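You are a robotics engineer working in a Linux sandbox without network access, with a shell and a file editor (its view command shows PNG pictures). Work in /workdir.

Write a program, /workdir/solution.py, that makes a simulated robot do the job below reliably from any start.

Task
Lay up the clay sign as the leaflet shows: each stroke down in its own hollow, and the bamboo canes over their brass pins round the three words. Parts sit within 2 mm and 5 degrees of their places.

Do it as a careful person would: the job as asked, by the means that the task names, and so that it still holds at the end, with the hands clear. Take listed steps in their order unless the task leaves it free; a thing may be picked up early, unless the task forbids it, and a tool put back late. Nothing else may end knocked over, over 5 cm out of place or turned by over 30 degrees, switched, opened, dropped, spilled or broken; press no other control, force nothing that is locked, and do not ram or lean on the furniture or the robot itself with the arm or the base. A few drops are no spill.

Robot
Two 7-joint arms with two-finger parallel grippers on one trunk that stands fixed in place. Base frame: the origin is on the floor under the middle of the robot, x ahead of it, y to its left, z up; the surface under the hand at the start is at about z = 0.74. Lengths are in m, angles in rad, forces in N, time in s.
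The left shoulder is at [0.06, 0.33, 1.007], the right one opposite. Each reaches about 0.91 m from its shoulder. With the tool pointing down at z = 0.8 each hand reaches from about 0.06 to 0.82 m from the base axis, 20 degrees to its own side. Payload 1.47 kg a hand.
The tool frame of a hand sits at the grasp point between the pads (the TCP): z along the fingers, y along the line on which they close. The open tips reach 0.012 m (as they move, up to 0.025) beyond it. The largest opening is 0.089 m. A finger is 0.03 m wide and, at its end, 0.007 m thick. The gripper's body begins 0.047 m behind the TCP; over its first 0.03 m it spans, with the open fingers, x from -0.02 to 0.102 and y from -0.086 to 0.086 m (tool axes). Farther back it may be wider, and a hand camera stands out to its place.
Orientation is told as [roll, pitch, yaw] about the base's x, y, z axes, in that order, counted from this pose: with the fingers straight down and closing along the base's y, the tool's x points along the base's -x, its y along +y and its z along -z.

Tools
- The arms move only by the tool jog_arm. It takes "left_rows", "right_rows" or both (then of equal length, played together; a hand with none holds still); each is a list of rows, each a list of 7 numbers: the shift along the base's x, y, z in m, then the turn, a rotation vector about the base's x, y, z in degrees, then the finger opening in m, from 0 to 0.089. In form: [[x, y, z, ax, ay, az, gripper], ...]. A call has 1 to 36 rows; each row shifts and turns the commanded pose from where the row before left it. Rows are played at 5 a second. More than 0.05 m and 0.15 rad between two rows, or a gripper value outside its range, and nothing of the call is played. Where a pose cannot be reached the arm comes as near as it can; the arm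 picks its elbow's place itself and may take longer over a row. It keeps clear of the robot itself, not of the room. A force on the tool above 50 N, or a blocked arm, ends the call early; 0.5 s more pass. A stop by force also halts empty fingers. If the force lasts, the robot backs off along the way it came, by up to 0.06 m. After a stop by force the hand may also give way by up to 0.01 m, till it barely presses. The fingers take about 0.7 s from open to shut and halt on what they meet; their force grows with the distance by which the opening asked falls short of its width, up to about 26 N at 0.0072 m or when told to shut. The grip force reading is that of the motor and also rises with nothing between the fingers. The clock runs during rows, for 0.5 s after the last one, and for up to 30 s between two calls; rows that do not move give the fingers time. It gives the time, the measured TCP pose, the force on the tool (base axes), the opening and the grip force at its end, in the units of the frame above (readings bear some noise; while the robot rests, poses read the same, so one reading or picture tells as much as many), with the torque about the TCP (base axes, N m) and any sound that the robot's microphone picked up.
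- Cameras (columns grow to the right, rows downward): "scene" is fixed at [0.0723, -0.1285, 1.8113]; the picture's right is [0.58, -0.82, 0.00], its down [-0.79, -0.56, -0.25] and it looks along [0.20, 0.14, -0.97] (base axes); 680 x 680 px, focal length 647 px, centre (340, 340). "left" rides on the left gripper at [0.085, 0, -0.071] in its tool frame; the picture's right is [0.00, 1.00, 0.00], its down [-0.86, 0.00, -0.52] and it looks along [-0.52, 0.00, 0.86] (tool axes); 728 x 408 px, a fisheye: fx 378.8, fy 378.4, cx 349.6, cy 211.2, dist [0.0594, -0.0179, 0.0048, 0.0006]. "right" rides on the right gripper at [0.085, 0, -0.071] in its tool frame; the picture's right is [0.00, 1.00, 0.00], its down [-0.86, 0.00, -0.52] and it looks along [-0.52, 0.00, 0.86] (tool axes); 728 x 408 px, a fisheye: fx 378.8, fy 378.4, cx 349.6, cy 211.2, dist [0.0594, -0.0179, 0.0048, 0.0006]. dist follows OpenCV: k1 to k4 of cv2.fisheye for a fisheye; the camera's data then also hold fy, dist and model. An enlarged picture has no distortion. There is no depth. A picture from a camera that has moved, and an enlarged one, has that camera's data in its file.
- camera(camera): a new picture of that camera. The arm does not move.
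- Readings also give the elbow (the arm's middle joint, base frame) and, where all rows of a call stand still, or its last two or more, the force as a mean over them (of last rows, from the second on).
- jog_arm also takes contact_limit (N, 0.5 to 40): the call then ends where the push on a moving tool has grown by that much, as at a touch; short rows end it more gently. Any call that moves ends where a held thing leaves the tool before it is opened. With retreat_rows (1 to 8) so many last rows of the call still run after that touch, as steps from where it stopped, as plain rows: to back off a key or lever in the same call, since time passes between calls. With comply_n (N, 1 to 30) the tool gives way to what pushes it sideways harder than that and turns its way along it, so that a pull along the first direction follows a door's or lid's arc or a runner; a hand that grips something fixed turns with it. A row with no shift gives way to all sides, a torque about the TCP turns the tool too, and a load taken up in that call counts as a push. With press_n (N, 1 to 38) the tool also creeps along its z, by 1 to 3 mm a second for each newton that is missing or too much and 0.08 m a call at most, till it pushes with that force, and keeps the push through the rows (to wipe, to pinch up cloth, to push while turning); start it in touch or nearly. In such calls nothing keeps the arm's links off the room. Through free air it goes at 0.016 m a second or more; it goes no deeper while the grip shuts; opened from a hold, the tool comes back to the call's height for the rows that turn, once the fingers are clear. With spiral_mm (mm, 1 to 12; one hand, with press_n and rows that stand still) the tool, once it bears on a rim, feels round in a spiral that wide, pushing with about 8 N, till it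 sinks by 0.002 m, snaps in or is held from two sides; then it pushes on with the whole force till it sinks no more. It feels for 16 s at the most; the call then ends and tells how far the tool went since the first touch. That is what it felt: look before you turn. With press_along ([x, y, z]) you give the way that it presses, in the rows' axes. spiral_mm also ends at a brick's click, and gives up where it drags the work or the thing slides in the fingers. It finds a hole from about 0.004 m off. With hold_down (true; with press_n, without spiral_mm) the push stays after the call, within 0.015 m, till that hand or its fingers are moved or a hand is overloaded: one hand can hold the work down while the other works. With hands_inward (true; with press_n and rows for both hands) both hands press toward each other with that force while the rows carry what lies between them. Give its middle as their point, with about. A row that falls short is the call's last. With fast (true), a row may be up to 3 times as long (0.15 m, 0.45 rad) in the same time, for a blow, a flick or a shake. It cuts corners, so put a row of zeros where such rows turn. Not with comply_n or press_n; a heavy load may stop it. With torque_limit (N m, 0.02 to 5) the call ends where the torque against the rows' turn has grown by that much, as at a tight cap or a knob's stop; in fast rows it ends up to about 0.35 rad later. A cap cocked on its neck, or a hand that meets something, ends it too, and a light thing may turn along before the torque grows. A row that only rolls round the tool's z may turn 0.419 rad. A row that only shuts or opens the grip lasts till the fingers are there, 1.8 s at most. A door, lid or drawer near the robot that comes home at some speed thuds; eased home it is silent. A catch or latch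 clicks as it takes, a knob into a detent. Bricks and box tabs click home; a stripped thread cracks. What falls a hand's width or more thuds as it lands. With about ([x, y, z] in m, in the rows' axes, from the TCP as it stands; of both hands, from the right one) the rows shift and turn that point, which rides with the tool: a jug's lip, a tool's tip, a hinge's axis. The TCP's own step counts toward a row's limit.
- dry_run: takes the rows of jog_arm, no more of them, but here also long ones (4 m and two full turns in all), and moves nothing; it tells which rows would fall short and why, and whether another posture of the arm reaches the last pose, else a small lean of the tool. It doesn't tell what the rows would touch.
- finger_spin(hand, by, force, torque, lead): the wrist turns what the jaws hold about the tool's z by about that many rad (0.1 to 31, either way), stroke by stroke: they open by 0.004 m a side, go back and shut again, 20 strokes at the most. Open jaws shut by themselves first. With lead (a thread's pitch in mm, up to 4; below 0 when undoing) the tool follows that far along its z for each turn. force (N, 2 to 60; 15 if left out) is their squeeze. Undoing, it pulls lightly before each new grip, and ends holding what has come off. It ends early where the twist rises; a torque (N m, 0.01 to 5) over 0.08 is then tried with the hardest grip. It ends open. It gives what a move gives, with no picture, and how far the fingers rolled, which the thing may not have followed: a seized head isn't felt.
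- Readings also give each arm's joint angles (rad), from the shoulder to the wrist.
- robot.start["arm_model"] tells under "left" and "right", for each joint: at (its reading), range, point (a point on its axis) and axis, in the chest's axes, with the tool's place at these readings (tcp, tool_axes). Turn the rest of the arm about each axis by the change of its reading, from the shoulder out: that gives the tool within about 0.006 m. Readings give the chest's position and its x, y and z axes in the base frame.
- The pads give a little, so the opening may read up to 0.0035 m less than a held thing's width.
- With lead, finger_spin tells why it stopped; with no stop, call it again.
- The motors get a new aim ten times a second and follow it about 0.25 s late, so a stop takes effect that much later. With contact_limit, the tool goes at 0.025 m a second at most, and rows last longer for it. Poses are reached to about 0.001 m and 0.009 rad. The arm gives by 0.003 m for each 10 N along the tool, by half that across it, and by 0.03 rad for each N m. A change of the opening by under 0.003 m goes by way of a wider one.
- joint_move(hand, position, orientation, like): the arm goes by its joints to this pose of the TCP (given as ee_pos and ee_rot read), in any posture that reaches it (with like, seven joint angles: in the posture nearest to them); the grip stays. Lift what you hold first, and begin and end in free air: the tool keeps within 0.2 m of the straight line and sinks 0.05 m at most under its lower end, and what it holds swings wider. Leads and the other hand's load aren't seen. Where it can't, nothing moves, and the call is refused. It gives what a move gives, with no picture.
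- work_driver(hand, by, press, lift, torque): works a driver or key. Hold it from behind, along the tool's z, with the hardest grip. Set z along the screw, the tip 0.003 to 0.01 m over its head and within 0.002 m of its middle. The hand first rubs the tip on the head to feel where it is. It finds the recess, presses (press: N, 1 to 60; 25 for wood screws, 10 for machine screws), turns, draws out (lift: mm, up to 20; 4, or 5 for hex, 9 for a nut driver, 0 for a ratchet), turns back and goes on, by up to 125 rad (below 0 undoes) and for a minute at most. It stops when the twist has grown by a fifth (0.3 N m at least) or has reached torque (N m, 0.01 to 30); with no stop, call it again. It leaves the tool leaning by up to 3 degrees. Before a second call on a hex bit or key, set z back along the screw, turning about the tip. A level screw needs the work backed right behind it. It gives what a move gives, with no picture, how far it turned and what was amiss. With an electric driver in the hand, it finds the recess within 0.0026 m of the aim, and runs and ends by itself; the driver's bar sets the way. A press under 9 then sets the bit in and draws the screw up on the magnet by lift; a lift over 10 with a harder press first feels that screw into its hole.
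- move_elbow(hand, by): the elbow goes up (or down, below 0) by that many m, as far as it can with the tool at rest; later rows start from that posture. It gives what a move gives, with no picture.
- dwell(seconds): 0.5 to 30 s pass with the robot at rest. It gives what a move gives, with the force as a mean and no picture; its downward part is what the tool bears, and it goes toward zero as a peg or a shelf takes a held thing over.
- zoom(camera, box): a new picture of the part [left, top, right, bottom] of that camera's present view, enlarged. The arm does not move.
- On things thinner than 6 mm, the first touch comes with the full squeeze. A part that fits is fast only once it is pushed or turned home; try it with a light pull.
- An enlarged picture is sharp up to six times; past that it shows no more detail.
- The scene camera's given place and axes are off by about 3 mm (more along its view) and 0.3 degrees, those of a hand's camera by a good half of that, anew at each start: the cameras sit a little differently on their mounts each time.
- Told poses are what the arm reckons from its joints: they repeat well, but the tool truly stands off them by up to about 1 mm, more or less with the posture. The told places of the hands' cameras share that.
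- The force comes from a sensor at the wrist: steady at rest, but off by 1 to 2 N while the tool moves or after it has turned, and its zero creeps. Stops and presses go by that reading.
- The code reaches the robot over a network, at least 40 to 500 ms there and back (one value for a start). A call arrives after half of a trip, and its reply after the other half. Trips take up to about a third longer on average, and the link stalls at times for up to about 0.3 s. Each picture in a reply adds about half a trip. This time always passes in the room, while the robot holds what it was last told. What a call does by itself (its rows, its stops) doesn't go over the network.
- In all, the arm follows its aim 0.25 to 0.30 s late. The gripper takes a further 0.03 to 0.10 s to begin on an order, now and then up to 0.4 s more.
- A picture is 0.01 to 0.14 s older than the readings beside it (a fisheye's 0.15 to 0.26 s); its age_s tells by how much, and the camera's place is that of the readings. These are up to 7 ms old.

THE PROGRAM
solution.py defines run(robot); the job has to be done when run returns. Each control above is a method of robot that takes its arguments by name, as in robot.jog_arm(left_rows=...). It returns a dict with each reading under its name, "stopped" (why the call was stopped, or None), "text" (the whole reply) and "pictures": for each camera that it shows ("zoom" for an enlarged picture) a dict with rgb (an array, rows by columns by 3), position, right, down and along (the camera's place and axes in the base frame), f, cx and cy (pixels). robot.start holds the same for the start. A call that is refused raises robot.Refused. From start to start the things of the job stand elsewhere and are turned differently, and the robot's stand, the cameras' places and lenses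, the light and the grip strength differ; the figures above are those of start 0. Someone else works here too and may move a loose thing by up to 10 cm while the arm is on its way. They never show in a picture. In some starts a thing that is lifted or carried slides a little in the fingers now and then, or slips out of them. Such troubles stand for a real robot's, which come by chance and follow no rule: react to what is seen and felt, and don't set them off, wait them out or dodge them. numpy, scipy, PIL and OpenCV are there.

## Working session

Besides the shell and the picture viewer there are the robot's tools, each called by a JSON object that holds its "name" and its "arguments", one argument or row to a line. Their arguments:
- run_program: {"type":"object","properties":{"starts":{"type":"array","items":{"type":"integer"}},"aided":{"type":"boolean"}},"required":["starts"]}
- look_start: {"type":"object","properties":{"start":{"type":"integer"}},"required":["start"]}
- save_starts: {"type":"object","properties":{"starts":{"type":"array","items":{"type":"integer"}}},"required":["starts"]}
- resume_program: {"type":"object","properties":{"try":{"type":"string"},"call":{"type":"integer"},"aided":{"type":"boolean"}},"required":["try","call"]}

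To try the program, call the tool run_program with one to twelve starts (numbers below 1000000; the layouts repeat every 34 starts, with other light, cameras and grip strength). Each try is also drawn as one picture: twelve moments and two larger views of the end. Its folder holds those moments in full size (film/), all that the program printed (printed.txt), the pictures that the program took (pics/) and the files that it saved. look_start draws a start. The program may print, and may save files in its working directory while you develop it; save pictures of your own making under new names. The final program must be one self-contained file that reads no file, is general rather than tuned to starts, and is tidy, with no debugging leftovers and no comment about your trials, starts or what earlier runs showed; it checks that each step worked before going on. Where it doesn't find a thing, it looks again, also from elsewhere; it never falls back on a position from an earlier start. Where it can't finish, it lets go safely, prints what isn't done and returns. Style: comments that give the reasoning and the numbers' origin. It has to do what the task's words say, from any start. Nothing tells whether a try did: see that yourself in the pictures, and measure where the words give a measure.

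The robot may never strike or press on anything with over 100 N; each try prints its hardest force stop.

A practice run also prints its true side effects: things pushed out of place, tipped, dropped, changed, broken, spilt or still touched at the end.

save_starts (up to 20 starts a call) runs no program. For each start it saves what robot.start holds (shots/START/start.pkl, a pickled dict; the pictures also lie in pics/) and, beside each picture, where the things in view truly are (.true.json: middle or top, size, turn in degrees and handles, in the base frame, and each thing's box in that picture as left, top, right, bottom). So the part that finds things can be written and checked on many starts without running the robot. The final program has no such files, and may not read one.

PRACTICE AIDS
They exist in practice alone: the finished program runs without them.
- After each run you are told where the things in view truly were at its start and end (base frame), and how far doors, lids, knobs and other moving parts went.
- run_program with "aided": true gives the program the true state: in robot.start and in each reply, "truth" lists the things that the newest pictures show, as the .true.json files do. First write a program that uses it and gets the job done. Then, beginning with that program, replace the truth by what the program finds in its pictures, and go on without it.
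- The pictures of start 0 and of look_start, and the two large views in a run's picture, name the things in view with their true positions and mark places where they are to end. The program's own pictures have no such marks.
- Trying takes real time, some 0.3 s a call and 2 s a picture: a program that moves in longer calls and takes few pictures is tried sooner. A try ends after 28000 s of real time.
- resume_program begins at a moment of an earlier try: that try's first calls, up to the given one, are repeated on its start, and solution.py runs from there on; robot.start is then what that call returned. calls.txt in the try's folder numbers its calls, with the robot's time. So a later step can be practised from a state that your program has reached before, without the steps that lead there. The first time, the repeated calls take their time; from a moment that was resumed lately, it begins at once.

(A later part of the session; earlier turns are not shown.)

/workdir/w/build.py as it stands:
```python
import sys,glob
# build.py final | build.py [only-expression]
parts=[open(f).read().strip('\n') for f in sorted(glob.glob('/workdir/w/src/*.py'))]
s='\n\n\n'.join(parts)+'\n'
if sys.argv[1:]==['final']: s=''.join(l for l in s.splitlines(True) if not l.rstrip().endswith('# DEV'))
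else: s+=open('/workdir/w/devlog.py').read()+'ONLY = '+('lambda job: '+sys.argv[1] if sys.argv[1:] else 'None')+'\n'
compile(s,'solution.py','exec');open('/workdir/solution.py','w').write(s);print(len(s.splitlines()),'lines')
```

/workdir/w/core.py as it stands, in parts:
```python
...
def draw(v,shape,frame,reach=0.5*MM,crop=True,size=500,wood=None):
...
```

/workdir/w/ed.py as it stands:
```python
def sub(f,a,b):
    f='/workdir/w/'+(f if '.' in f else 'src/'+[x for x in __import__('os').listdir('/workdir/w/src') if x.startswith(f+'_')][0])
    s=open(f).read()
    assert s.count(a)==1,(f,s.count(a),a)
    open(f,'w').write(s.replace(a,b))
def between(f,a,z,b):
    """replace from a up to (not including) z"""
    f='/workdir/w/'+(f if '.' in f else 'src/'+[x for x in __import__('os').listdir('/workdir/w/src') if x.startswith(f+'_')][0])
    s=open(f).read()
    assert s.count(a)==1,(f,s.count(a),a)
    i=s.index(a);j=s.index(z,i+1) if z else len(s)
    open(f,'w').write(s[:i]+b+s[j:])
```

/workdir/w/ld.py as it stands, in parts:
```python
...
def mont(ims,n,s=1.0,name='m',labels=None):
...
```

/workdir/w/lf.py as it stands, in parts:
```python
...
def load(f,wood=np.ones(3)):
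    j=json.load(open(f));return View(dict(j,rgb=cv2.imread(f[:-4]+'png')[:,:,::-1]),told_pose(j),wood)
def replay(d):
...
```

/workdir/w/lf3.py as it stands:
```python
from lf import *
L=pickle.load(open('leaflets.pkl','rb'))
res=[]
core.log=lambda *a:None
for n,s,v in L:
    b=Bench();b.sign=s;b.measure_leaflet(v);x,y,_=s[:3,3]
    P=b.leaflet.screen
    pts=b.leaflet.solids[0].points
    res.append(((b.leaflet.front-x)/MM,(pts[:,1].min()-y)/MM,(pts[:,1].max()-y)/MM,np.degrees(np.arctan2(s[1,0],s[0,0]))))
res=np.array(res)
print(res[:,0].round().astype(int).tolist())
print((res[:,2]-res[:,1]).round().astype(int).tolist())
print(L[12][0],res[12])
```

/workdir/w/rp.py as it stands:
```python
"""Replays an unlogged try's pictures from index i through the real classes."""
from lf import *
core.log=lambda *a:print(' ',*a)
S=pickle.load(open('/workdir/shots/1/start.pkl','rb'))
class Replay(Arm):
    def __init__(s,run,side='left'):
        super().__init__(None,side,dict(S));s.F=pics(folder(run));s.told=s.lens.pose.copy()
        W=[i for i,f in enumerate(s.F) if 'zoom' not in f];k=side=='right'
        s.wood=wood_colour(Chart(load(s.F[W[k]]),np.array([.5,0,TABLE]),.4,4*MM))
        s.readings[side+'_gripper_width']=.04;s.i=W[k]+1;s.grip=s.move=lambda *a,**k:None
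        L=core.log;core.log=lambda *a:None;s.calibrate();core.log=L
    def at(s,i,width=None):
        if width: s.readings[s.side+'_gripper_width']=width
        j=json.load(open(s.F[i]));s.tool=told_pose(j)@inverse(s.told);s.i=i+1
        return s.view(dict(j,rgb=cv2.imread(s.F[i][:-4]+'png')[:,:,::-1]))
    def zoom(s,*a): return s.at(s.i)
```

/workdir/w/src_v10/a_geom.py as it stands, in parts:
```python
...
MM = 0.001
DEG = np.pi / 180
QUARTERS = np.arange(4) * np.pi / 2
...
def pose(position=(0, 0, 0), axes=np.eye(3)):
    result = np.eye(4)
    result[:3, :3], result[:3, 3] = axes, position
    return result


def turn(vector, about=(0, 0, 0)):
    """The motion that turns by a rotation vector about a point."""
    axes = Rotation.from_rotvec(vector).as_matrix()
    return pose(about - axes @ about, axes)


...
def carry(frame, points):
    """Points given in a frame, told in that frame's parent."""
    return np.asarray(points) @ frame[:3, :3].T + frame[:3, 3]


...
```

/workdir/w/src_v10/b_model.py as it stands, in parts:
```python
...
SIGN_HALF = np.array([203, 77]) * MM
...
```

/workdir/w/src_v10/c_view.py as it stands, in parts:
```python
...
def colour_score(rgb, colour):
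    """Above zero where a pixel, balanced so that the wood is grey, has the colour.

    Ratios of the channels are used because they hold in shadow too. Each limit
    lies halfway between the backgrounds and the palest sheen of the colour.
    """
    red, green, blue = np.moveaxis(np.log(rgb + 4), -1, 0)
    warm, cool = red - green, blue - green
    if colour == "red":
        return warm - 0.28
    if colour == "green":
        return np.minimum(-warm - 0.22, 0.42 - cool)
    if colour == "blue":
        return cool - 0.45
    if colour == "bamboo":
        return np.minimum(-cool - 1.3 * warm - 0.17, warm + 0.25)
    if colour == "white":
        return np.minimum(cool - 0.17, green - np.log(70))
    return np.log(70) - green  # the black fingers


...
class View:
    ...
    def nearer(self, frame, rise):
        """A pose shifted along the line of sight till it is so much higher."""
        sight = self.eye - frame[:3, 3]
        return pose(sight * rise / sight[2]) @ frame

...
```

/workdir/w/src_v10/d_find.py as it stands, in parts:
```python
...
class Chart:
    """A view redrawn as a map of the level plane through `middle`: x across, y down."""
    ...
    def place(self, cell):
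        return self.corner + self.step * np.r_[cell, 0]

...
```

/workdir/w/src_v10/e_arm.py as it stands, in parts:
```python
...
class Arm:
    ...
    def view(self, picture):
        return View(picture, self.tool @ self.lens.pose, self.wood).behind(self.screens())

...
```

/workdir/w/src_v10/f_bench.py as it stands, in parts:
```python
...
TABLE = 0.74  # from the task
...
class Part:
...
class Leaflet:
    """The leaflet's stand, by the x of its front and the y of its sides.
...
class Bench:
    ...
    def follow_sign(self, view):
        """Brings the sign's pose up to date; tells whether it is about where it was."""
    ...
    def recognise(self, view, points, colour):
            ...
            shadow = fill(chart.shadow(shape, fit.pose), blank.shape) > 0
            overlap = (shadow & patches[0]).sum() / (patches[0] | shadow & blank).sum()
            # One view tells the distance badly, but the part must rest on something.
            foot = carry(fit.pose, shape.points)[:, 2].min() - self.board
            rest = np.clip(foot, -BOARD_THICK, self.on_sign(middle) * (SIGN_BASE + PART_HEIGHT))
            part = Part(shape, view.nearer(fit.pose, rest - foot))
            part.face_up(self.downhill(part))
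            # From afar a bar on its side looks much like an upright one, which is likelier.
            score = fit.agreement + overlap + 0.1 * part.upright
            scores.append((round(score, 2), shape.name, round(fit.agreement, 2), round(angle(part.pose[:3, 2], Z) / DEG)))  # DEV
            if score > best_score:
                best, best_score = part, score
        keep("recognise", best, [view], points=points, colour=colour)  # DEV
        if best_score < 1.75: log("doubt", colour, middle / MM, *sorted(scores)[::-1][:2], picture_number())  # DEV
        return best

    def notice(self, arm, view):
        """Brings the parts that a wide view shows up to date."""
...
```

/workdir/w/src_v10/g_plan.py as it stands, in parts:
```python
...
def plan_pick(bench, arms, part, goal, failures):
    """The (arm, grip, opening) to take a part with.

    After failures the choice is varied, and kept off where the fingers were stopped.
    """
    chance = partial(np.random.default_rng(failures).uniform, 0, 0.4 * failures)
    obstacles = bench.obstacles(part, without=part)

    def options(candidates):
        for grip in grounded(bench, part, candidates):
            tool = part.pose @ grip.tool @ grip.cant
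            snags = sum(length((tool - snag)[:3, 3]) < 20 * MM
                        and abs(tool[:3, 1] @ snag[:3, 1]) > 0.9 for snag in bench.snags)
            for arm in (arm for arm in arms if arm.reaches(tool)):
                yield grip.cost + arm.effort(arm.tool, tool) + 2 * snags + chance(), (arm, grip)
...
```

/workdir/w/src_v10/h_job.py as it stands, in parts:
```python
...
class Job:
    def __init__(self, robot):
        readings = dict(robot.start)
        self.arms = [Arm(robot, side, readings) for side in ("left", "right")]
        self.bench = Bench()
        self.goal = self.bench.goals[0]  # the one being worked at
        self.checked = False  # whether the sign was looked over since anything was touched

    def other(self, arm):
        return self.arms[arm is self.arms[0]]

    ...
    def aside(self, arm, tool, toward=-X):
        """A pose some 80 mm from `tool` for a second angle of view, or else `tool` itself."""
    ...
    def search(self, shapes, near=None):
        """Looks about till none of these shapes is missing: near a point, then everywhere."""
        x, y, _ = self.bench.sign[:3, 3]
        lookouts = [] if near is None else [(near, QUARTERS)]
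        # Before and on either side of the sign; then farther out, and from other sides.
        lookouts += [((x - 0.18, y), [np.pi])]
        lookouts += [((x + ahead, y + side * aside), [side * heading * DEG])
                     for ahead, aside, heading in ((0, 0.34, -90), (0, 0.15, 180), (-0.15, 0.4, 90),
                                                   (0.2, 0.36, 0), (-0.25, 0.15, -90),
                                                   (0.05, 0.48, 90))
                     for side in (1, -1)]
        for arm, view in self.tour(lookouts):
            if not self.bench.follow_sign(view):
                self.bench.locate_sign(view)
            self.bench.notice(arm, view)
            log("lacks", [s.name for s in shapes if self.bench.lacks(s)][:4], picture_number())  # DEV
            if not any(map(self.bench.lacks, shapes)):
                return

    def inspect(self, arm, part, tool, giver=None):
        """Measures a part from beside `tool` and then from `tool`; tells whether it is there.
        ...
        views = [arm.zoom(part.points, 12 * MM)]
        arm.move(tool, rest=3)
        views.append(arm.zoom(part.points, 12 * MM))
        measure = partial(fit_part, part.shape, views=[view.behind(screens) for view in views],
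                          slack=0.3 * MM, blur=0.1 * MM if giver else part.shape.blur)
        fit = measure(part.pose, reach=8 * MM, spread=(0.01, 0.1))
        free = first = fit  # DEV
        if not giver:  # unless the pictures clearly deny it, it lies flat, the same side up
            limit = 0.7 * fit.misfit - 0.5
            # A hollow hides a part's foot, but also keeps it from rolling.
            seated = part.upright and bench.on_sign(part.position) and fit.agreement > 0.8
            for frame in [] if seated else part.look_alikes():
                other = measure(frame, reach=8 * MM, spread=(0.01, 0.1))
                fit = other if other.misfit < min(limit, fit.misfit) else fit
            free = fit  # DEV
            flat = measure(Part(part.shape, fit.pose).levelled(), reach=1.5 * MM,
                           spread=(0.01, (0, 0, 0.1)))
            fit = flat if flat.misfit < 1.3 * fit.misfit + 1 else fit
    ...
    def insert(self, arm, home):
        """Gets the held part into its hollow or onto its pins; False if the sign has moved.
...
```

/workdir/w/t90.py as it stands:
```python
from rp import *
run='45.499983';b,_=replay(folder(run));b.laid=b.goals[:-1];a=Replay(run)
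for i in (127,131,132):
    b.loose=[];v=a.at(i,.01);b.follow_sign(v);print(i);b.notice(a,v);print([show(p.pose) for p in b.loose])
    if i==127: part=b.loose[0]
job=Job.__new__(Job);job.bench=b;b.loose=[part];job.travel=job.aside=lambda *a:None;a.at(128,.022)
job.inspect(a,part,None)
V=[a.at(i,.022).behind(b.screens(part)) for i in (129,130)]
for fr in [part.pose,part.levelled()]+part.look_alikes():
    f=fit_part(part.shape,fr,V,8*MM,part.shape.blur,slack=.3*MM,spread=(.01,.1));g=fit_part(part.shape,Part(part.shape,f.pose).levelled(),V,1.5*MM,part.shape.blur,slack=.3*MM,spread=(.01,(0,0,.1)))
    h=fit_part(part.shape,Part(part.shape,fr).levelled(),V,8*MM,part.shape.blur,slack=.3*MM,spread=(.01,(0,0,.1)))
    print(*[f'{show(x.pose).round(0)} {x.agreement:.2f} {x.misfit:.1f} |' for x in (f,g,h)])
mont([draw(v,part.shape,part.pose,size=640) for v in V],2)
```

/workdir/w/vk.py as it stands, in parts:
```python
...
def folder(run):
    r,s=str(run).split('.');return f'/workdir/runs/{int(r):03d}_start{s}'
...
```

View /workdir/w/m.png

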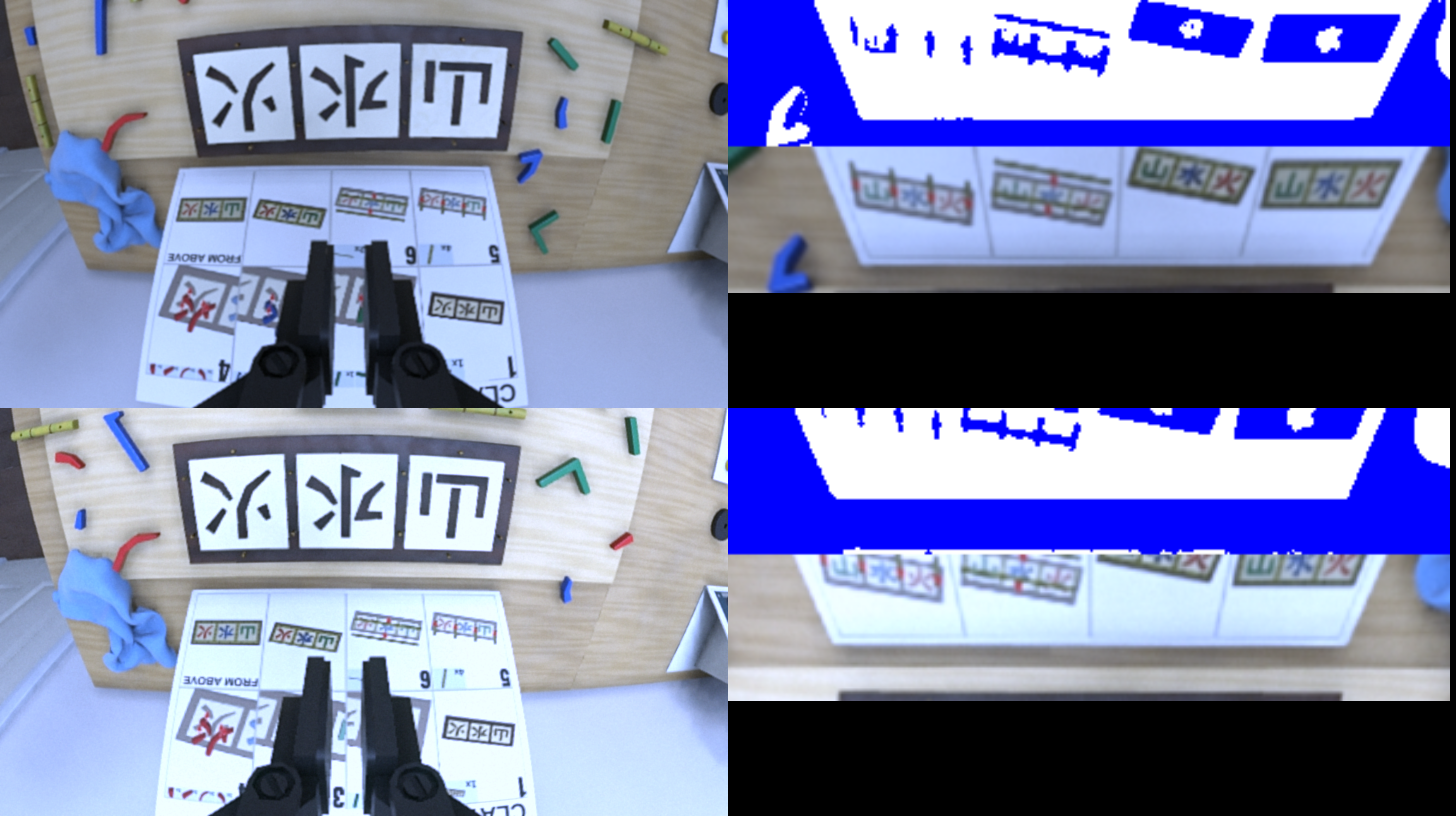

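```bash
cd /workdir/w; export OMP_NUM_THREADS=1 OPENBLAS_NUM_THREADS=1; python - <<'E'
from ed import *
between('f','        across = np.flatnonzero(white.sum(0) > 0.4','        self.leaflet = Leaflet(front, right, left)\n',
'''        across = white.sum(0) > 0.4 * np.maximum(chart.seen.sum(0), 100)
        # A sheen on the sign's rim is white too, but doesn't go on for 20 mm.
        edge = next((at for at in np.flatnonzero(across) if across[at:at + 10].sum() > 8), None)
        if edge is not None:
            possible = (white | ~chart.seen)[:, edge + 4:edge + 9].mean(1) > 0.5
            bare = np.flatnonzero(np.convolve(possible, np.ones(5), "same") == 0)
            middle = len(possible) // 2
            ends = (bare[bare < middle].max(initial=-2) + 2,
                    bare[bare > middle].min(initial=2 * middle + 2) - 2)
            front = chart.place((edge - 2, 0))[0]
            # Where its width is taken, the sheet has risen by 15 mm.
            right, left = (view.nearer(pose(chart.place((edge + 6, end))), 15 * MM)[1, 3]
                           for end in ends)
''')
E
python build.py; python lf3.py; python - <<'E'
import sys; sys.path.insert(0,'/workdir/w')
from lf import *
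L=pickle.load(open('/workdir/w/leaflets.pkl','rb'))
m=[];pre=[]
for n,s,v in L:
    x,y,_=s[:3,3]
    c=Chart(v,np.array([x+SIGN_HALF[1]+.06,y,TABLE]),(.06,.3),2*MM);sc=colour_score(c.rgb,'white');w=((sc>0)&c.seen).sum(0)
    a=w>120;e=next(at for at in np.flatnonzero(a) if a[at:at+10].sum()>8)
    m.append(w[e+1:e+10].min());pre.append((round(float(np.median(sc[100:200,e+4:e+9])),2),round(float(np.median(sc[100:200,4:e-3],axis=0).max()),2)))
print(min(m), sorted(m)[:5]); pre=np.array(pre); print(np.sort(pre[:,0])[:8], np.sort(pre[:,1])[-8:])
E
```

```text
2215 lines
[117, 121, 117, 119, 119, 117, 121, 119, 119, 119, 121, 117, 95, 117, 117, 119, 117, 121, 119, 117, 117, 117, 121, 123, 119, 117, 117, 119, 119, 121, 119, 117, 119, 123, 117, 119, 117, 117, 119, 117, 121, 115, 119, 121, 119, 117, 117, 117, 117, 117, 117, 119, 115, 113, 121, 123, 117, 115, 121, 115, 119, 113, 119, 117, 117, 117, 117, 125, 117, 117, 119, 117, 121, 117, 119, 119, 121, 119, 117, 119, 117, 117, 115, 115, 119, 117, 121, 115, 117, 117, 121, 117, 115, 115, 119, 115]
[423, 427, 421, 425, 425, 427, 425, 429, 425, 425, 420, 427, 423, 421, 425, 423, 423, 423, 422, 421, 423, 425, 431, 427, 425, 423, 423, 425, 425, 425, 423, 423, 423, 423, 425, 423, 425, 423, 427, 425, 422, 423, 423, 425, 423, 423, 422, 420, 425, 421, 423, 427, 422, 423, 427, 425, 425, 420, 423, 422, 423, 418, 423, 421, 423, 425, 421, 425, 423, 422, 425, 423, 425, 423, 427, 421, 425, 425, 421, 421, 422, 420, 421, 420, 427, 421, 427, 421, 421, 422, 427, 422, 421, 420, 427, 425]
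021_start20401 [  95.   -233.94  189.51  -88.86]
166 [166, 166, 166, 167, 168]
[0.01 0.02 0.03 0.03 0.04 0.04 0.04 0.04] [-0.11 -0.11 -0.1  -0.1  -0.1  -0.09 -0.08 -0.08]
```

```bash
cd /workdir/w; export OMP_NUM_THREADS=1 OPENBLAS_NUM_THREADS=1; sleep 20; python t90.py; sed -n 60,296p src/c_view.py
```

```text
  sign [476.41 159.21 755.02   0.    -0.   -90.27]
  leaflet [ 117.   -210.77  210.73]
127
[array([209.93, 137.98, 750.59,  30.66,   0.26,  91.6 ])]
131
[]
132
  doubt bamboo [207.52 145.08 752.02] (1.52, 'long cane', 0.68, 90) (1.49, 'long cane', 0.65, 82) #0
  doubt bamboo [182.77 501.33 752.02] (0.78, 'short cane', 0.29, 2) #0
[]
  inspect 0.81 free 6.8/41.8 flat 17.6 by 3  [211.38 138.81 747.82  41.8    0.03  91.7 ]  #0
[211. 139. 748.  44.  -0.  92.] 0.80 7.1 | [210. 138. 752.   0.  -0.  92.] 0.47 17.6 | [210. 138. 752.   0.  -0.  92.] 0.47 17.3 |
[210. 138. 751.  17.  -0.  92.] 0.66 12.2 | [210. 138. 752.   0.  -0.  92.] 0.49 17.4 | [210. 138. 752.   0.  -0.  92.] 0.47 17.3 |
[211. 139. 748.  97.   0.  92.] 0.84 5.4 | [211. 139. 747.  90.   0.  92.] 0.77 6.9 | [211. 139. 747.  90.   0.  92.] 0.77 6.9 |
[210. 139. 747. -85.   0.  92.] 0.86 5.3 | [210. 139. 747. -90.   0.  92.] 0.86 4.9 | [210. 139. 747. -90.   0.  92.] 0.87 4.9 |
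        if self.bend is None:
            scale = 1 / np.maximum(local[..., 2], 1e-6)
        else:
            radius = np.maximum(length(local[..., :2]), 1e-9)
            slant = np.arctan2(radius, local[..., 2])
            scale = slant * np.polyval([*self.bend[::-1], 1], slant ** 2) / radius
        return local[..., :2] * scale[..., None] * self.focal + self.centre

    def nearer(self, frame, rise):
        """A pose shifted along the line of sight till it is so much higher."""
        sight = self.eye - frame[:3, 3]
        return pose(sight * rise / sight[2]) @ frame

    def holds(self, pixels):
        return ((pixels >= 1) & (pixels <= self.size - 2)).all(-1)

    def behind(self, screens):
        view = copy(self)
        view.screens = self.screens + list(screens)
        return view

    def shows(self, points):
        """Whether the points are in the picture and not screened."""
        seen = self.holds(self.project(points))
        for frame, solid, depth in self.screens:
            back = inverse(frame)
            seen &= solid.entry(carry(back, self.eye), carry(back, points)) >= depth
        return seen

    def sample(self, pixels):
        return cv2.remap(self.rgb, pixels.astype(np.float32), None, cv2.INTER_LINEAR)

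    def profiles(self, points, normals, reach):
        """Colours along the normals to `reach` either way, but 5 pixels at least.

        Returns the offsets in metres, the colours, and which lie in the picture.
        """
        pixels = self.project(points)
        slope = (self.project(points + 0.1 * MM * normals) - pixels) / (0.1 * MM)
        offsets = np.maximum(reach, 5 / length(slope))[:, None] * np.linspace(-1, 1, 41)
        grid = pixels[:, None] + offsets[..., None] * slope[:, None]
        return offsets, self.sample(grid), self.holds(grid)


def peak_offset(offsets, values, near, span):
    """The offset of each row's highest value within `span` samples of `near`."""
    rows, columns = np.arange(len(values)), np.arange(values.shape[1])
    best = np.where(abs(columns - near[:, None]) <= span, values, -np.inf).argmax(1)
    best = np.clip(best, 1, values.shape[1] - 2)
    before, top, after = (values[rows, best + shift] for shift in (-1, 0, 1))
    between = 0.5 * (after - before) / np.maximum(2 * top - before - after, 1e-6)
    return offsets[rows, best] + np.clip(between, -1, 1) * (offsets[:, 1] - offsets[:, 0])


def falling(values):
    return -gaussian_filter1d(values, 1.2, axis=1, order=1, mode="nearest")


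def colour_gaps(view, points, normals, colour, reach):
    """How far out along each normal the colour ends; NaN where it doesn't within reach."""
    if not len(points):
        return np.zeros(0)
    offsets, rgb, valid = view.profiles(points, normals, reach)
    inside = gaussian_filter1d(colour_score(rgb, colour), 1, axis=1) > 0
    leaves = inside[:, :-1] & ~inside[:, 1:] & valid[:, :-1] & np.roll(valid, -2, 1)[:, :-1]
    nearest = np.where(leaves, abs(offsets[:, :-1]), np.inf).argmin(1)
    gaps = peak_offset(offsets, falling(rgb @ CONTRAST[colour]), nearest, 3)
    return np.where(leaves.any(1), gaps, np.nan)


def dark_gaps(view, points, normals, reach):
    """How far out along each normal it gets darker, which profiles are whole, and the
    colours on both sides. Where a rim's wall shows there are two steps; the rim is the first.
    """
    if not len(points):
        return np.zeros(0), np.zeros(0, bool), np.zeros((2, 0, 3))
    offsets, rgb, valid = view.profiles(points, normals, reach)
    drop = falling(rgb.mean(2))
    strong = (drop > 0.5 * drop.max(1, keepdims=True)) & (drop >= np.roll(drop, -1, 1))
    first = strong.argmax(1)
    sides = rgb[np.arange(len(first)), np.clip([first - 6, first + 6], 0, 40)]
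    good = (first > 1) & (first < 39) & (sides[1].mean(1) < 0.88 * sides[0].mean(1))
    return np.where(good, peak_offset(offsets, drop, first, 1), np.nan), valid.all(1), sides


def outline_gaps(shape, frame, view, reach):
    """A shape's outline points and normals, and how far out the picture has each.

    A flank seen at under 25 degrees may mirror the ground instead of showing
    its colour, so there the colour may end at its foot or at its top.
    """
    eye = carry(inverse(frame), view.eye)
    points, normals = shape.outline(eye)
    up = np.sign(eye[2]) * Z
    facing = (unit(eye - points) * unit(normals * (1, 1, 0))).sum(1)
    grazed = (normals @ up < -0.005) & (facing < np.sin(25 * DEG))
    tops = carry(frame, points + shape.flank * grazed[:, None] * up)
    points, normals = carry(frame, points), normals @ frame[:3, :3].T
    seen = view.shows(points)
    points, tops, normals = points[seen], tops[seen], normals[seen]
    gaps, top_gaps = (colour_gaps(view, at, normals, shape.colour, reach) for at in (points, tops))
    higher = np.isnan(gaps) | (abs(top_gaps) < abs(gaps))
    return np.where(higher[:, None], tops, points), normals, np.where(higher, top_gaps, gaps)


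def ring_gaps(shape, frame, view, reach):
    """The same for the edges of a cane's dark rings, which fix it lengthwise.

    A ring is 1.5 mm wide and stands 0.5 mm proud, so it hides its far foot.
    """
    eye = carry(inverse(frame), view.eye)
    middles, outward = np.tile(shape.rings, (2, 1)), np.tile(shape.ring_normals, (2, 1))
    inward = np.repeat([X, -X], len(shape.rings), axis=0)
    sight = unit(middles - eye)
    far_side = sight[:, :1] * inward[:, :1] < 0
    points = middles - 0.75 * MM * inward + 0.5 * MM * outward * far_side
    normals = unit(np.cross(np.cross(inward, outward), sight)) @ frame[:3, :3].T
    points = carry(frame, points)
    seen = view.shows(points) & ((sight * outward).sum(1) < -0.35)
    return points[seen], normals[seen], colour_gaps(view, points[seen], normals[seen],
                                                    shape.colour, reach)


def sighted(edges, frame, view):
    """Those points of some edges (points, outward normals, tangents) that a view shows."""
    points = carry(frame, edges[0])
    seen = view.shows(points)
    outward, along = (vectors[seen] @ frame[:3, :3].T for vectors in edges[1:])
    normals = unit(np.cross(along, points[seen] - view.eye))
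    return points[seen], normals * np.sign((normals * outward).sum(1))[:, None]


def hole_gaps(shape, frame, view, reach):
    """The same for the rims of a cane's holes, which tell which side is up."""
    facing = unit(carry(inverse(frame), view.eye) - shape.holes[0])[:, 2] > 0.45
    points, normals = sighted([column[facing] for column in shape.holes], frame, view)
    return points, normals, dark_gaps(view, points, normals, min(reach, 2 * MM))[0]


def part_gaps(shape, frame, view, reach):
    kinds = [outline_gaps] + [ring_gaps, hole_gaps] * isinstance(shape, Cane)
    found = [gaps_of(shape, frame, view, reach) for gaps_of in kinds]
    return [np.concatenate(column) for column in zip(*found)]


def edge_gaps(edges, colour, play, frame, view, reach):
    """The same for given edges of a colour, which may be off by some play."""
    points, normals = sighted(edges, frame, view)
    return points, normals, colour_gaps(view, points, normals, colour, reach + play)


def rim_gaps(rims, frame, view, reach):
    """The same for rims of the sign's white tiles and of their hollows."""
    points, normals = sighted(rims, frame, view)
    gaps, free, sides = dark_gaps(view, points, normals, reach)
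    for colour in COLOURS:  # a part in front of the rim says nothing about it
        free &= (colour_score(sides, colour) < 0).all(0)
    return points[free], normals[free], gaps[free]


class Fit:
    """A pose brought to agree with the edges in some views.

    Each kind of edge is a pair: gaps_of(frame, view, reach) measures it, and it is
    good to a third of a pixel and to a blur. The search narrows from `reach` to half
    a millimetre. `spread` (m, rad; along and about `axes`) is how far the pose may be
    from `prior`, and `slack` how far the earlier cameras may be off the last.
    """

    def __init__(self, kinds, prior, views, reach, spread, slack=0.0, axes=np.eye(3)):
        frame, shifts = prior, np.zeros((len(views), 3))
        weights = np.diag(np.r_[np.broadcast_to(spread[0], 3), np.broadcast_to(spread[1], 3),
                                [slack] * (shifts.size - 3), [0] * 3, 0.06 * MM].clip(1e-6) ** -2)
        both = np.kron(np.eye(2), axes)
        weights[:6, :6] = both @ weights[:6, :6] @ both.T
        reaches = [reach]
        while reaches[-1] > 0.5 * MM:
            reaches.append(max(0.65 * reaches[-1], 0.5 * MM))
        for reach in [reach] + reaches + reaches[-1:]:
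            rows, gaps, grain = [], [], []
            for (index, view), (gaps_of, blur) in product(enumerate(views), kinds):
                shifted = pose(shifts[index]) @ frame
                points, normals, gap = gaps_of(shifted, view, reach)
                row = np.zeros((len(gap), len(weights)))
                row[:, :6] = np.c_[normals, np.cross(points - shifted[:3, 3], normals)]
                row[:, 6 + 3 * index:9 + 3 * index] = normals
                row[:, -1] = 1  # all edges may seem a little too far out or in
                rows.append(row)
                gaps.append(gap)
                grain.append(blur + 0.3 * length(points - view.eye) / view.focal[0])
            rows, gaps, grain = np.vstack(rows), np.concatenate(gaps), np.concatenate(grain)
            off = np.r_[frame[:3, 3] - prior[:3, 3], turn_between(prior, frame), shifts.ravel(), 0]
            step = self.solve(rows, gaps, grain, (reach - 0.5 * MM) / 3, weights, off)
            frame = pose(step[:3]) @ turn(step[3:6], frame[:3, 3]) @ frame
            shifts += step[6:-1].reshape(-1, 3)
        misses = np.nan_to_num(abs(gaps - rows @ step) / grain, nan=np.inf)
        self.pose = frame
        self.swell = step[-1]  # DEV
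        self.count = len(gaps)
        self.agreement = np.mean(misses < 3) if self.count >= 12 else 0.0
        self.misfit = np.mean(np.minimum(misses, 6) ** 2) if self.count >= 12 else 36.0

    @staticmethod
    def solve(rows, gaps, grain, tolerance, weights, off):
        """One robust least-squares step. Some eight neighbouring points err alike."""
        found = np.isfinite(gaps)
        rows, gaps, grain = rows[found], gaps[found], grain[found]
        step = np.zeros(len(weights))
        for widen in (6, 3, 1.5, 1):
            miss = (gaps - rows @ step) / (widen * (2 * grain + tolerance))
            trust = 1 / (8 * (grain + tolerance / 4) ** 2 * (1 + miss ** 2) ** 2)
            step = np.linalg.solve(rows.T * trust @ rows + weights,
                                   rows.T @ (trust * gaps) - weights @ off)
        return step


def fit_part(shape, frame, views, reach, blur=SHARP, **options):
    return Fit([(partial(part_gaps, shape), blur)], frame, views, reach, **options)


def fit_sign(frame, laid, view, reach, **options):
    """By the rims that the laid parts leave in sight, and by those parts' upper outlines."""
    solids = [Screen(frame @ part.pose, piece) for part in laid for piece in part.shape.pieces]
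    bare = view.behind(solids).shows(carry(frame, RIMS[0] + STROKE_PLAY / 2 * RIMS[1]))
    kinds = [(partial(rim_gaps, [column[bare] for column in RIMS]), SHARP)]
    for part in laid:
        shape, eye = part.shape, carry(inverse(frame @ part.pose), view.eye)
        points, normals = (column[::round(RIM_SPACING / shape.spacing)]
                           for column in shape.outline(eye))
        others = [Screen(frame @ other.pose, shell, np.inf)
                  for other in laid if other is not part for shell in other.shape.shells]
        free = view.behind(others).shows(carry(frame @ part.pose, points)) & (points[:, 2] > 0)
        if free.any():
            ways = np.array([normals, np.cross(normals, points - eye)]) @ part.pose[:3, :3].T
            edges = carry(part.pose, points[free]), *ways[:, free]
            kinds.append((partial(edge_gaps, edges, shape.colour, STROKE_PLAY), STROKE_PLAY / 2))
    return Fit(kinds, frame, [view], reach, **options)
```

```bash
cd /workdir/w; export OMP_NUM_THREADS=1 OPENBLAS_NUM_THREADS=1; python - <<'E'
from ed import *
sub('c','cool - 0.17, green','cool - 0.135, green')
E
python build.py; python lf3.py; cat ../runs/*/log.txt 2>/dev/null | grep doubt | python -c "
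import sys,re,collections
c=collections.defaultdict(list)
for l in sys.stdin:
    m=re.search(r'doubt (\w+) \[(.*?)\] \((?:np.float64\()?([\d.]+)\)?, .([\w ]+).',l)
    if m and 1.1<float(m[3])<1.56: c[m[1],m[4]].append((float(m[3]),[int(float(x)) for x in m[2].split()[:2]]))
for k,v in c.items(): print(k,len(v),sorted(v)[::-1][:8])
"; cat src/d_find.py | sed -n 1,135p
```

```text
2215 lines
[115, 119, 117, 117, 117, 117, 121, 119, 119, 119, 119, 117, 95, 115, 117, 117, 117, 119, 119, 117, 117, 117, 119, 121, 117, 117, 117, 119, 119, 121, 117, 115, 119, 123, 117, 119, 117, 117, 119, 115, 119, 115, 119, 121, 119, 117, 117, 117, 117, 117, 117, 119, 115, 111, 121, 123, 117, 115, 121, 115, 119, 113, 117, 115, 117, 117, 117, 123, 117, 117, 119, 117, 121, 117, 117, 119, 119, 119, 115, 117, 117, 117, 115, 115, 119, 117, 121, 115, 117, 117, 119, 117, 115, 115, 119, 115]
[423, 427, 423, 425, 425, 427, 427, 429, 425, 427, 423, 427, 423, 421, 425, 423, 425, 423, 422, 423, 423, 429, 429, 425, 425, 425, 423, 425, 427, 425, 425, 421, 425, 425, 425, 423, 425, 425, 427, 425, 422, 423, 425, 425, 423, 423, 422, 422, 425, 421, 425, 427, 422, 423, 431, 425, 425, 420, 423, 422, 425, 420, 423, 421, 423, 425, 423, 425, 423, 425, 427, 425, 427, 425, 427, 425, 423, 425, 421, 421, 422, 421, 421, 421, 427, 423, 427, 421, 425, 422, 427, 425, 421, 421, 427, 425]
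021_start20401 [  95.   -233.94  189.51  -88.86]
('blue', 'short blue stroke') 18 [(1.51, [373, 484]), (1.5, [465, 402]), (1.49, [463, 403]), (1.47, [296, 494]), (1.46, [360, 384]), (1.42, [540, 104]), (1.42, [403, 355]), (1.39, [509, -200])]
('green', 'short green stroke') 1 [(1.52, [468, 207])]
('bamboo', 'short cane') 2 [(1.36, [303, 421]), (1.21, [290, 437])]
('red', 'curved red stroke') 30 [(1.41, [235, 553]), (1.36, [182, 454]), (1.33, [391, 351]), (1.33, [185, 457]), (1.32, [189, 453]), (1.31, [232, 458]), (1.3, [234, 454]), (1.3, [230, 556])]
('red', 'short red stroke') 3 [(1.37, [186, 450]), (1.35, [231, 558]), (1.19, [246, 538])]
('blue', 'curved blue stroke') 1 [(1.28, [451, 446])]
('blue', 'angled blue stroke') 2 [(1.55, [359, 411]), (1.52, [358, 412])]
('red', 'drop red stroke') 4 [(1.55, [391, 629]), (1.38, [228, 464]), (1.26, [290, 463]), (1.22, [239, 463])]
('red', 'long red stroke') 2 [(1.19, [184, 500]), (1.19, [182, 503])]

# ---------------------------------------------------------------------------
# Finding things without knowing where they are
# ---------------------------------------------------------------------------

class Chart:
    """A view redrawn as a map of the level plane through `middle`: x across, y down."""

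    def __init__(self, view, middle, half, step):
        self.eye, self.step = view.eye, step
        self.corner = middle - np.r_[np.broadcast_to(half, 2), 0]
        columns, rows = np.rint(2 * (middle - self.corner)[:2] / step).astype(int) + 1
        points = self.corner + step * np.dstack(np.meshgrid(range(columns), range(rows), [0]))
        pixels, sparse = view.project(points), points[::4, ::4]
        self.rgb = view.sample(pixels)
        seen = np.float32(view.shows(sparse.reshape(-1, 3)).reshape(sparse.shape[:2]))
        self.seen = view.holds(pixels) & (cv2.resize(seen, (columns, rows)) > 0.99)

    def place(self, cell):
        return self.corner + self.step * np.r_[cell, 0]

    def shadow(self, shape, frame):
        """The convex polygons, in cells, that a shape covers as seen from the eye."""
        polygons = []
        for piece in shape.pieces:
            sight = carry(frame, piece.points) - self.eye
            hits = self.eye + sight * (self.corner[2] - self.eye[2]) / sight[:, 2:]
            polygons.append(cv2.convexHull(np.float32((hits - self.corner)[:, :2] / self.step)))
        return polygons

    def coloured(self, colour):
        """Where the colour is; gaps as narrow as a cane's rings and holes are closed."""
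        mask = np.uint8(colour_score(cv2.GaussianBlur(self.rgb, (3, 3), 0), colour) > 0)
        return self.seen & (cv2.morphologyEx(mask, cv2.MORPH_CLOSE, self.disc(2.5 * MM)) > 0)

    def disc(self, radius):
        width = 2 * round(radius / self.step) + 1
        return cv2.getStructuringElement(cv2.MORPH_ELLIPSE, (width, width))


def fill(polygons, size, corner=0):
    mask = np.zeros(size, np.uint8)
    for polygon in polygons:
        cv2.fillConvexPoly(mask, np.int32(16 * (polygon - corner)), 1, shift=4)
    return mask


def stencil(polygons):
    """The smallest mask that holds the polygons, and its corner."""
    cells = np.vstack(polygons)[:, 0]
    corner = np.floor(cells.min(0)) - 1
    return fill(polygons, (cells.max(0) - corner + 3).astype(int)[::-1], corner), corner


def edge_headings(mask):
    """The headings of a mask's straight edges, longest first."""
    contours, _ = cv2.findContours(np.uint8(mask), cv2.RETR_EXTERNAL, cv2.CHAIN_APPROX_NONE)
    polygons = [cv2.approxPolyDP(contour, 2, True)[:, 0] for contour in contours]
    edges = np.vstack([np.roll(polygon, 1, 0) - polygon for polygon in polygons])
    headings = []
    for x, y in edges[np.argsort(-length(edges))]:
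        if all(abs(np.sin(np.arctan2(y, x) - other)) > 0.07 for other in headings):
            headings.append(np.arctan2(y, x))
    return headings


def guesses(chart, patch, colour):
    """(shape, pose) of the ways in which a part could cover a coloured patch, best first.

    Only those turns are tried that lay the part's longest edge along an edge of the patch.
    """
    votes = np.float32(patch) - (chart.seen & ~chart.coloured(colour))
    middle = pose(chart.place(np.argwhere(patch).mean(0)[::-1]))
    headings = edge_headings(patch)[:4]
    found = []
    for shape in (shape for shape in SHAPES if shape.colour == colour):
        for rest in (turn(aligning(rest, -Z)) for rest in shape.rests):
            plan = [cv2.convexHull(np.float32(carry(rest, piece.points)[:, :2] / (0.5 * MM)))
                    for piece in shape.pieces]
            yaws = np.array(headings) - edge_headings(stencil(plan)[0])[0]
            for yaw in np.r_[yaws, yaws + np.pi]:
                frame = middle @ turn(yaw * Z) @ rest
                mask, corner = stencil(chart.shadow(shape, frame))
                if np.less(mask.shape, votes.shape).all():
                    scores = cv2.matchTemplate(votes, np.float32(mask), cv2.TM_CCORR)
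                    _, score, _, cell = cv2.minMaxLoc(scores)
                    shift = chart.place(cell) - chart.place(corner)
                    found.append((score, shape, pose(shift) @ frame))
    found.sort(key=lambda guess: -guess[0])
    distinct = []
    for score, shape, frame in found:
        if score > 0.75 * found[0][0] and not any(
                shape is other and shape.apart(frame, place)[1] < 12 * DEG
                for other, place in distinct):
            distinct.append((shape, frame))
    return distinct


def wood_colour(chart):
    """The colour of the bench, which is the warmer half of what a hand's camera has in view."""
    rgb = chart.rgb[chart.seen & (chart.rgb[..., 1] > 60) & (chart.rgb.max(2) < 250)]
    order = np.argsort(rgb[:, 0] / (rgb[:, 2] + 1))
    wood = np.median(rgb[order[len(order) // 2:]], axis=0)
    return wood / wood[1]


def search_sign(view, middle, laid):
    """The sign's pose if it is in the view, by its three bright squares in a dark frame.

    Both long sides must be dark, or the bench's edge would do as well.
    """
    chart = Chart(view, middle, 0.6, 4 * MM)
    bright = np.log(chart.rgb[..., 2] + 10)
    bright = np.float32(chart.seen * (bright - np.median(bright[chart.seen])))
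    halves = [rectangle(SIGN_HALF * (1, 0.5), SIGN_HALF * (0, y)) for y in (-0.5, 0.5)]
    found = []
    for yaw in np.arange(0, 180, 3) * DEG:
        polygons = [carry(turn(yaw * Z), at_height(outline, 0))[:, None, :2] / chart.step
                    for outline in halves + SQUARES]
        plate, corner = stencil(polygons)
        tiles = fill(polygons[2:], plate.shape, corner)
        sides = [fill([half], plate.shape, corner) > tiles for half in polygons[:2]]
        scores = [cv2.matchTemplate(bright, np.float32(tiles / tiles.sum() - side / side.sum()),
                                    cv2.TM_CCORR) for side in sides]
        _, score, _, cell = cv2.minMaxLoc(np.minimum(*scores))
        found.append((score, pose(chart.place(cell - corner) - TILE_TOP * Z) @ turn(yaw * Z)))
    guess = max(found, key=lambda candidate: candidate[0])[1]
    search_sign.fits = []  # DEV
    for parts, yaw in product((laid, []), (0, np.pi)):  # the parts may have come off
        fit = fit_sign(guess @ turn(yaw * Z), parts, view, 6 * MM,
                       spread=(0.02, (0.005, 0.005, 0.1)))
        search_sign.fits.append(fit)  # DEV
        if fit.agreement > 0.75 and fit.count > 0.4 * len(RIMS[0]):
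            return fit.pose
    return None
```

```bash
cd /workdir/w; export OMP_NUM_THREADS=1 OPENBLAS_NUM_THREADS=1; python - <<'E'
from ed import *
sub('f','''            score = fit.agreement + overlap + 0.1 * part.upright
''','''            # A long cane is given the benefit of the doubt, as nothing else is that long.
            score = fit.agreement + overlap + 0.1 * part.upright + 0.2 * (shape.radius > 0.1)
''')
sub('h','''            limit = 0.7 * fit.misfit - 0.5
''','''            on_edge = Part(part.shape, fit.pose).tilt > 25 * DEG  # then any side is as likely
            limit = fit.misfit if on_edge else 0.7 * fit.misfit - 0.5
''')
sub('h','''        self.checked = False  # whether the sign was looked over since anything was touched
''','''        self.checked = False  # whether the sign was looked over since anything was touched
        self.detours = cycle([(0, 0), (-0.04, 0.05), (0.03, -0.05), (-0.04, -0.05), (0.03, 0.05)])
        self.detour = next(self.detours)
''') if 0 else None
sub('h','''        self.checked = False  # whether the sign was looked over since anything was touched
''','''        self.checked = False  # whether the sign was looked over since anything was touched
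        self.vain_searches = 0
''')
between('h','        """Looks about till none of these shapes is missing','        # Before and on either side of the sign','''        """Looks about till none of these shapes is missing: near a point, then everywhere.

        After a search in vain, the next one is made from places 50 mm aside.
        """
        shift = carry(turn(2.4 * self.vain_searches * Z), 0.05 * X) * bool(self.vain_searches)
        x, y, _ = self.bench.sign[:3, 3] + shift
        lookouts = [] if near is None else [(near, QUARTERS[::2]), (near, QUARTERS[1::2])]
''')
sub('h','''            if not any(map(self.bench.lacks, shapes)):
                return
''','''            if not any(map(self.bench.lacks, shapes)):
                return
        self.vain_searches += 1
''')
sub('g','''    After failures the choice is varied, and kept off where the fingers were stopped.
    """
    chance = partial(np.random.default_rng(failures).uniform, 0, 0.4 * failures)
''','''    It keeps off where the fingers were stopped, and is varied after repeated failures.
    """
    chance = partial(np.random.default_rng(failures).uniform, 0, 0.4 * max(failures - 1, 0))
''')
E
grep -n "QUARTERS =" src/*; python build.py; python t90.py | head -9; cat ../runs/045_start703034/printed.txt; cat pl.py; cat shim.txt
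```

```text
src/a_geom.py:26:QUARTERS = np.arange(4) * np.pi / 2
2223 lines
  sign [476.41 159.21 755.02   0.    -0.   -90.27]
  leaflet [ 117.   -212.7   212.66]
127
[array([209.93, 137.98, 750.59,  30.66,   0.26,  91.6 ])]
131
[]
132
  doubt bamboo [207.52 145.08 752.02] (1.72, 'long cane', 0.68, 90) (1.69, 'long cane', 0.65, 82) #0
  found long cane [224.65 135.29 773.71 -90.24  -7.84  87.46]  #0
hooked blue stroke: it slipped out of the fingers; looking again
short cane: it isn't where it was; looking again
long cane: it slipped out of the fingers; looking again
The sign is laid up.
"""pl.py run from to: timeline of an unlogged try; pl.py run show n n n: montage"""
from vk import *
d=folder(sys.argv[1]);F=sorted((x for x in glob.glob(d+'/pics/*.json') if 'true' not in x and '/000_' not in x),key=lambda x:int(os.path.basename(x).split('_')[0]))
C=[l.split() for l in open(d+'/calls.txt') if l[0].isdigit()];seq=[];gap=''
for a,c in zip([[0,0]]+C,C):
    if c[3] in('zoom','camera'): seq.append((c[0],c[1],gap));gap=''
    else: gap+=c[3][0]
if sys.argv[2]=='show':
    n=[int(x) for x in sys.argv[5:]];z=int(sys.argv[4])
    mont([cv2.resize(cv2.imread(F[i][:-4]+'png')[:,:,::-1],None,fx=z/728,fy=z/728,interpolation=cv2.INTER_AREA) for i in n],int(sys.argv[3]),labels=[str(i) for i in n])
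else:
  print(len(F),len(seq))
  for i,(f,s) in enumerate(zip(F,seq)):
    if int(sys.argv[2])<=i<=int(sys.argv[3]): print(i,f'c{s[0]}',s[2],os.path.basename(f)[4],*np.int32(np.array(json.load(open(f))['position'])*1000),end=' | ')
_run, _init = run, Bench.__init__
def init(self):
    _init(self); self.laid = LAID
Bench.__init__ = init
def run(robot):
    start = dict(robot.start)
    start.setdefault("arm_model", ARM)
    start["pictures"] = {s: robot.camera(camera=s)["pictures"][s] for s in ("left", "right")}
    class R:
        def __getattr__(s, k): return start if k == "start" else getattr(robot, k)
    _run(R())
ARM = {'left': {'at': [1.01508, -0.67771, -0.56147, 2.15758, -0.34086, 1.58162, -2.58588], 'range': [[-3.05433, 3.05433], [-2.02458, 2.05949], [-3.05433, 3.05433], [-0.05236, 3.15905], [-3.05433, 3.05433], [-1.65806, 3.10669], [-3.05433, 3.05433]], 'point': [[0.06, 0.33, 0.0], [0.06, 0.33, 0.0], [-0.0369, 0.4861, 0.2282], [0.0051, 0.4714, 0.2561], [0.309, 0.3132, 0.3328], [0.309, 0.3132, 0.3328], [0.3736, 0.2731, 0.2358]], 'axis': [[0.0, 0.0, -1.0], [0.8495, 0.5276, 0.0], [0.3308, -0.5327, -0.779], [0.5002, 0.7989, -0.3339], [-0.8495, 0.5275, -0.0106], [0.5275, 0.8496, 0.0004], [-0.0001, -0.0004, 1.0]], 'slides': [False, False, False, False, False, False, False], 'tcp': [0.3736, 0.2732, 0.086], 'tool_axes': [[-1.0, -0.0001, -0.0001], [-0.0001, 1.0, 0.0004], [0.0001, 0.0004, -1.0]]}, 'right': {'at': [0.42115, 0.07714, 0.22061, 1.85057, -0.01606, 1.21789, -2.4953], 'range': [[-3.05433, 3.05433], [-2.02458, 2.05949], [-3.05433, 3.05433], [-0.05236, 3.15905], [-3.05433, 3.05433], [-1.65806, 3.10669], [-3.05433, 3.05433]], 'point': [[0.06, -0.33, 0.0], [0.06, -0.33, 0.0], [0.0806, -0.3208, 0.2921], [0.1225, -0.2894, 0.2882], [0.401, -0.0806, 0.2418], [0.401, -0.0806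, 0.2418], [0.4614, -0.0348, 0.1447]], 'axis': [[0.0, 0.0, 1.0], [-0.4089, 0.9126, 0.0], [0.0703, 0.0315, 0.997], [-0.5981, 0.8013, 0.0168], [0.7479, 0.5656, -0.3475], [-0.6026, 0.798, 0.0018], [-0.0026, 0.0003, -1.0]], 'slides': [False, False, False, False, False, False, False], 'tcp': [0.461, -0.0347, -0.0051], 'tool_axes': [[-1.0, -0.0004, 0.0026], [-0.0004, 1.0, 0.0003], [-0.0026, 0.0003, -1.0]]}}
_keep = keep
def keep(*a, **k):
    if DEVS['job'].bench.sign is not None: _keep(*a, **k)
```

```bash
cd /workdir/w; export OMP_NUM_THREADS=1 OPENBLAS_NUM_THREADS=1; python t90.py | sed -n 10,12p; cat > t91.py <<'E'
from rp import *
run='45.499983';b,_=replay(folder(run));b.laid=b.goals[:-1];a=Replay(run)
ims=[]
for i in (127,131,132):
    b.loose=[];v=a.at(i,.01);b.follow_sign(v);b.notice(a,v)
    ims.append(np.uint8(np.clip(v.rgb,0,255)))
    if b.loose:
        p=b.loose[0];z=a.at(i+1,.01);print(z.size,z.focal);ims.append(draw(z,p.shape,p.pose,size=728))
mont(ims,2)
E
python t91.py | tail -3
```

```text
[array([224.65, 135.29, 773.71, -90.24,  -7.84,  87.46])]
  inspect 0.86 ROLLED 6.8 free 5.4/5.3 flat 4.9 by 4  [210.01 139.13 747.09 -90.     0.    91.71]  #0
[210. 139. 747. -85.   0.  92.] 0.86 5.3 | [210. 139. 747. -90.   0.  92.] 0.85 5.0 | [210. 139. 747. -90.   0.  92.] 0.86 5.0 |
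  doubt bamboo [207.52 145.08 752.02] (1.72, 'long cane', 0.68, 90) (1.69, 'long cane', 0.65, 82) #0
  found long cane [224.65 135.29 773.71 -90.24  -7.84  87.46]  #0
[728 728] [822.1 822.1]
```

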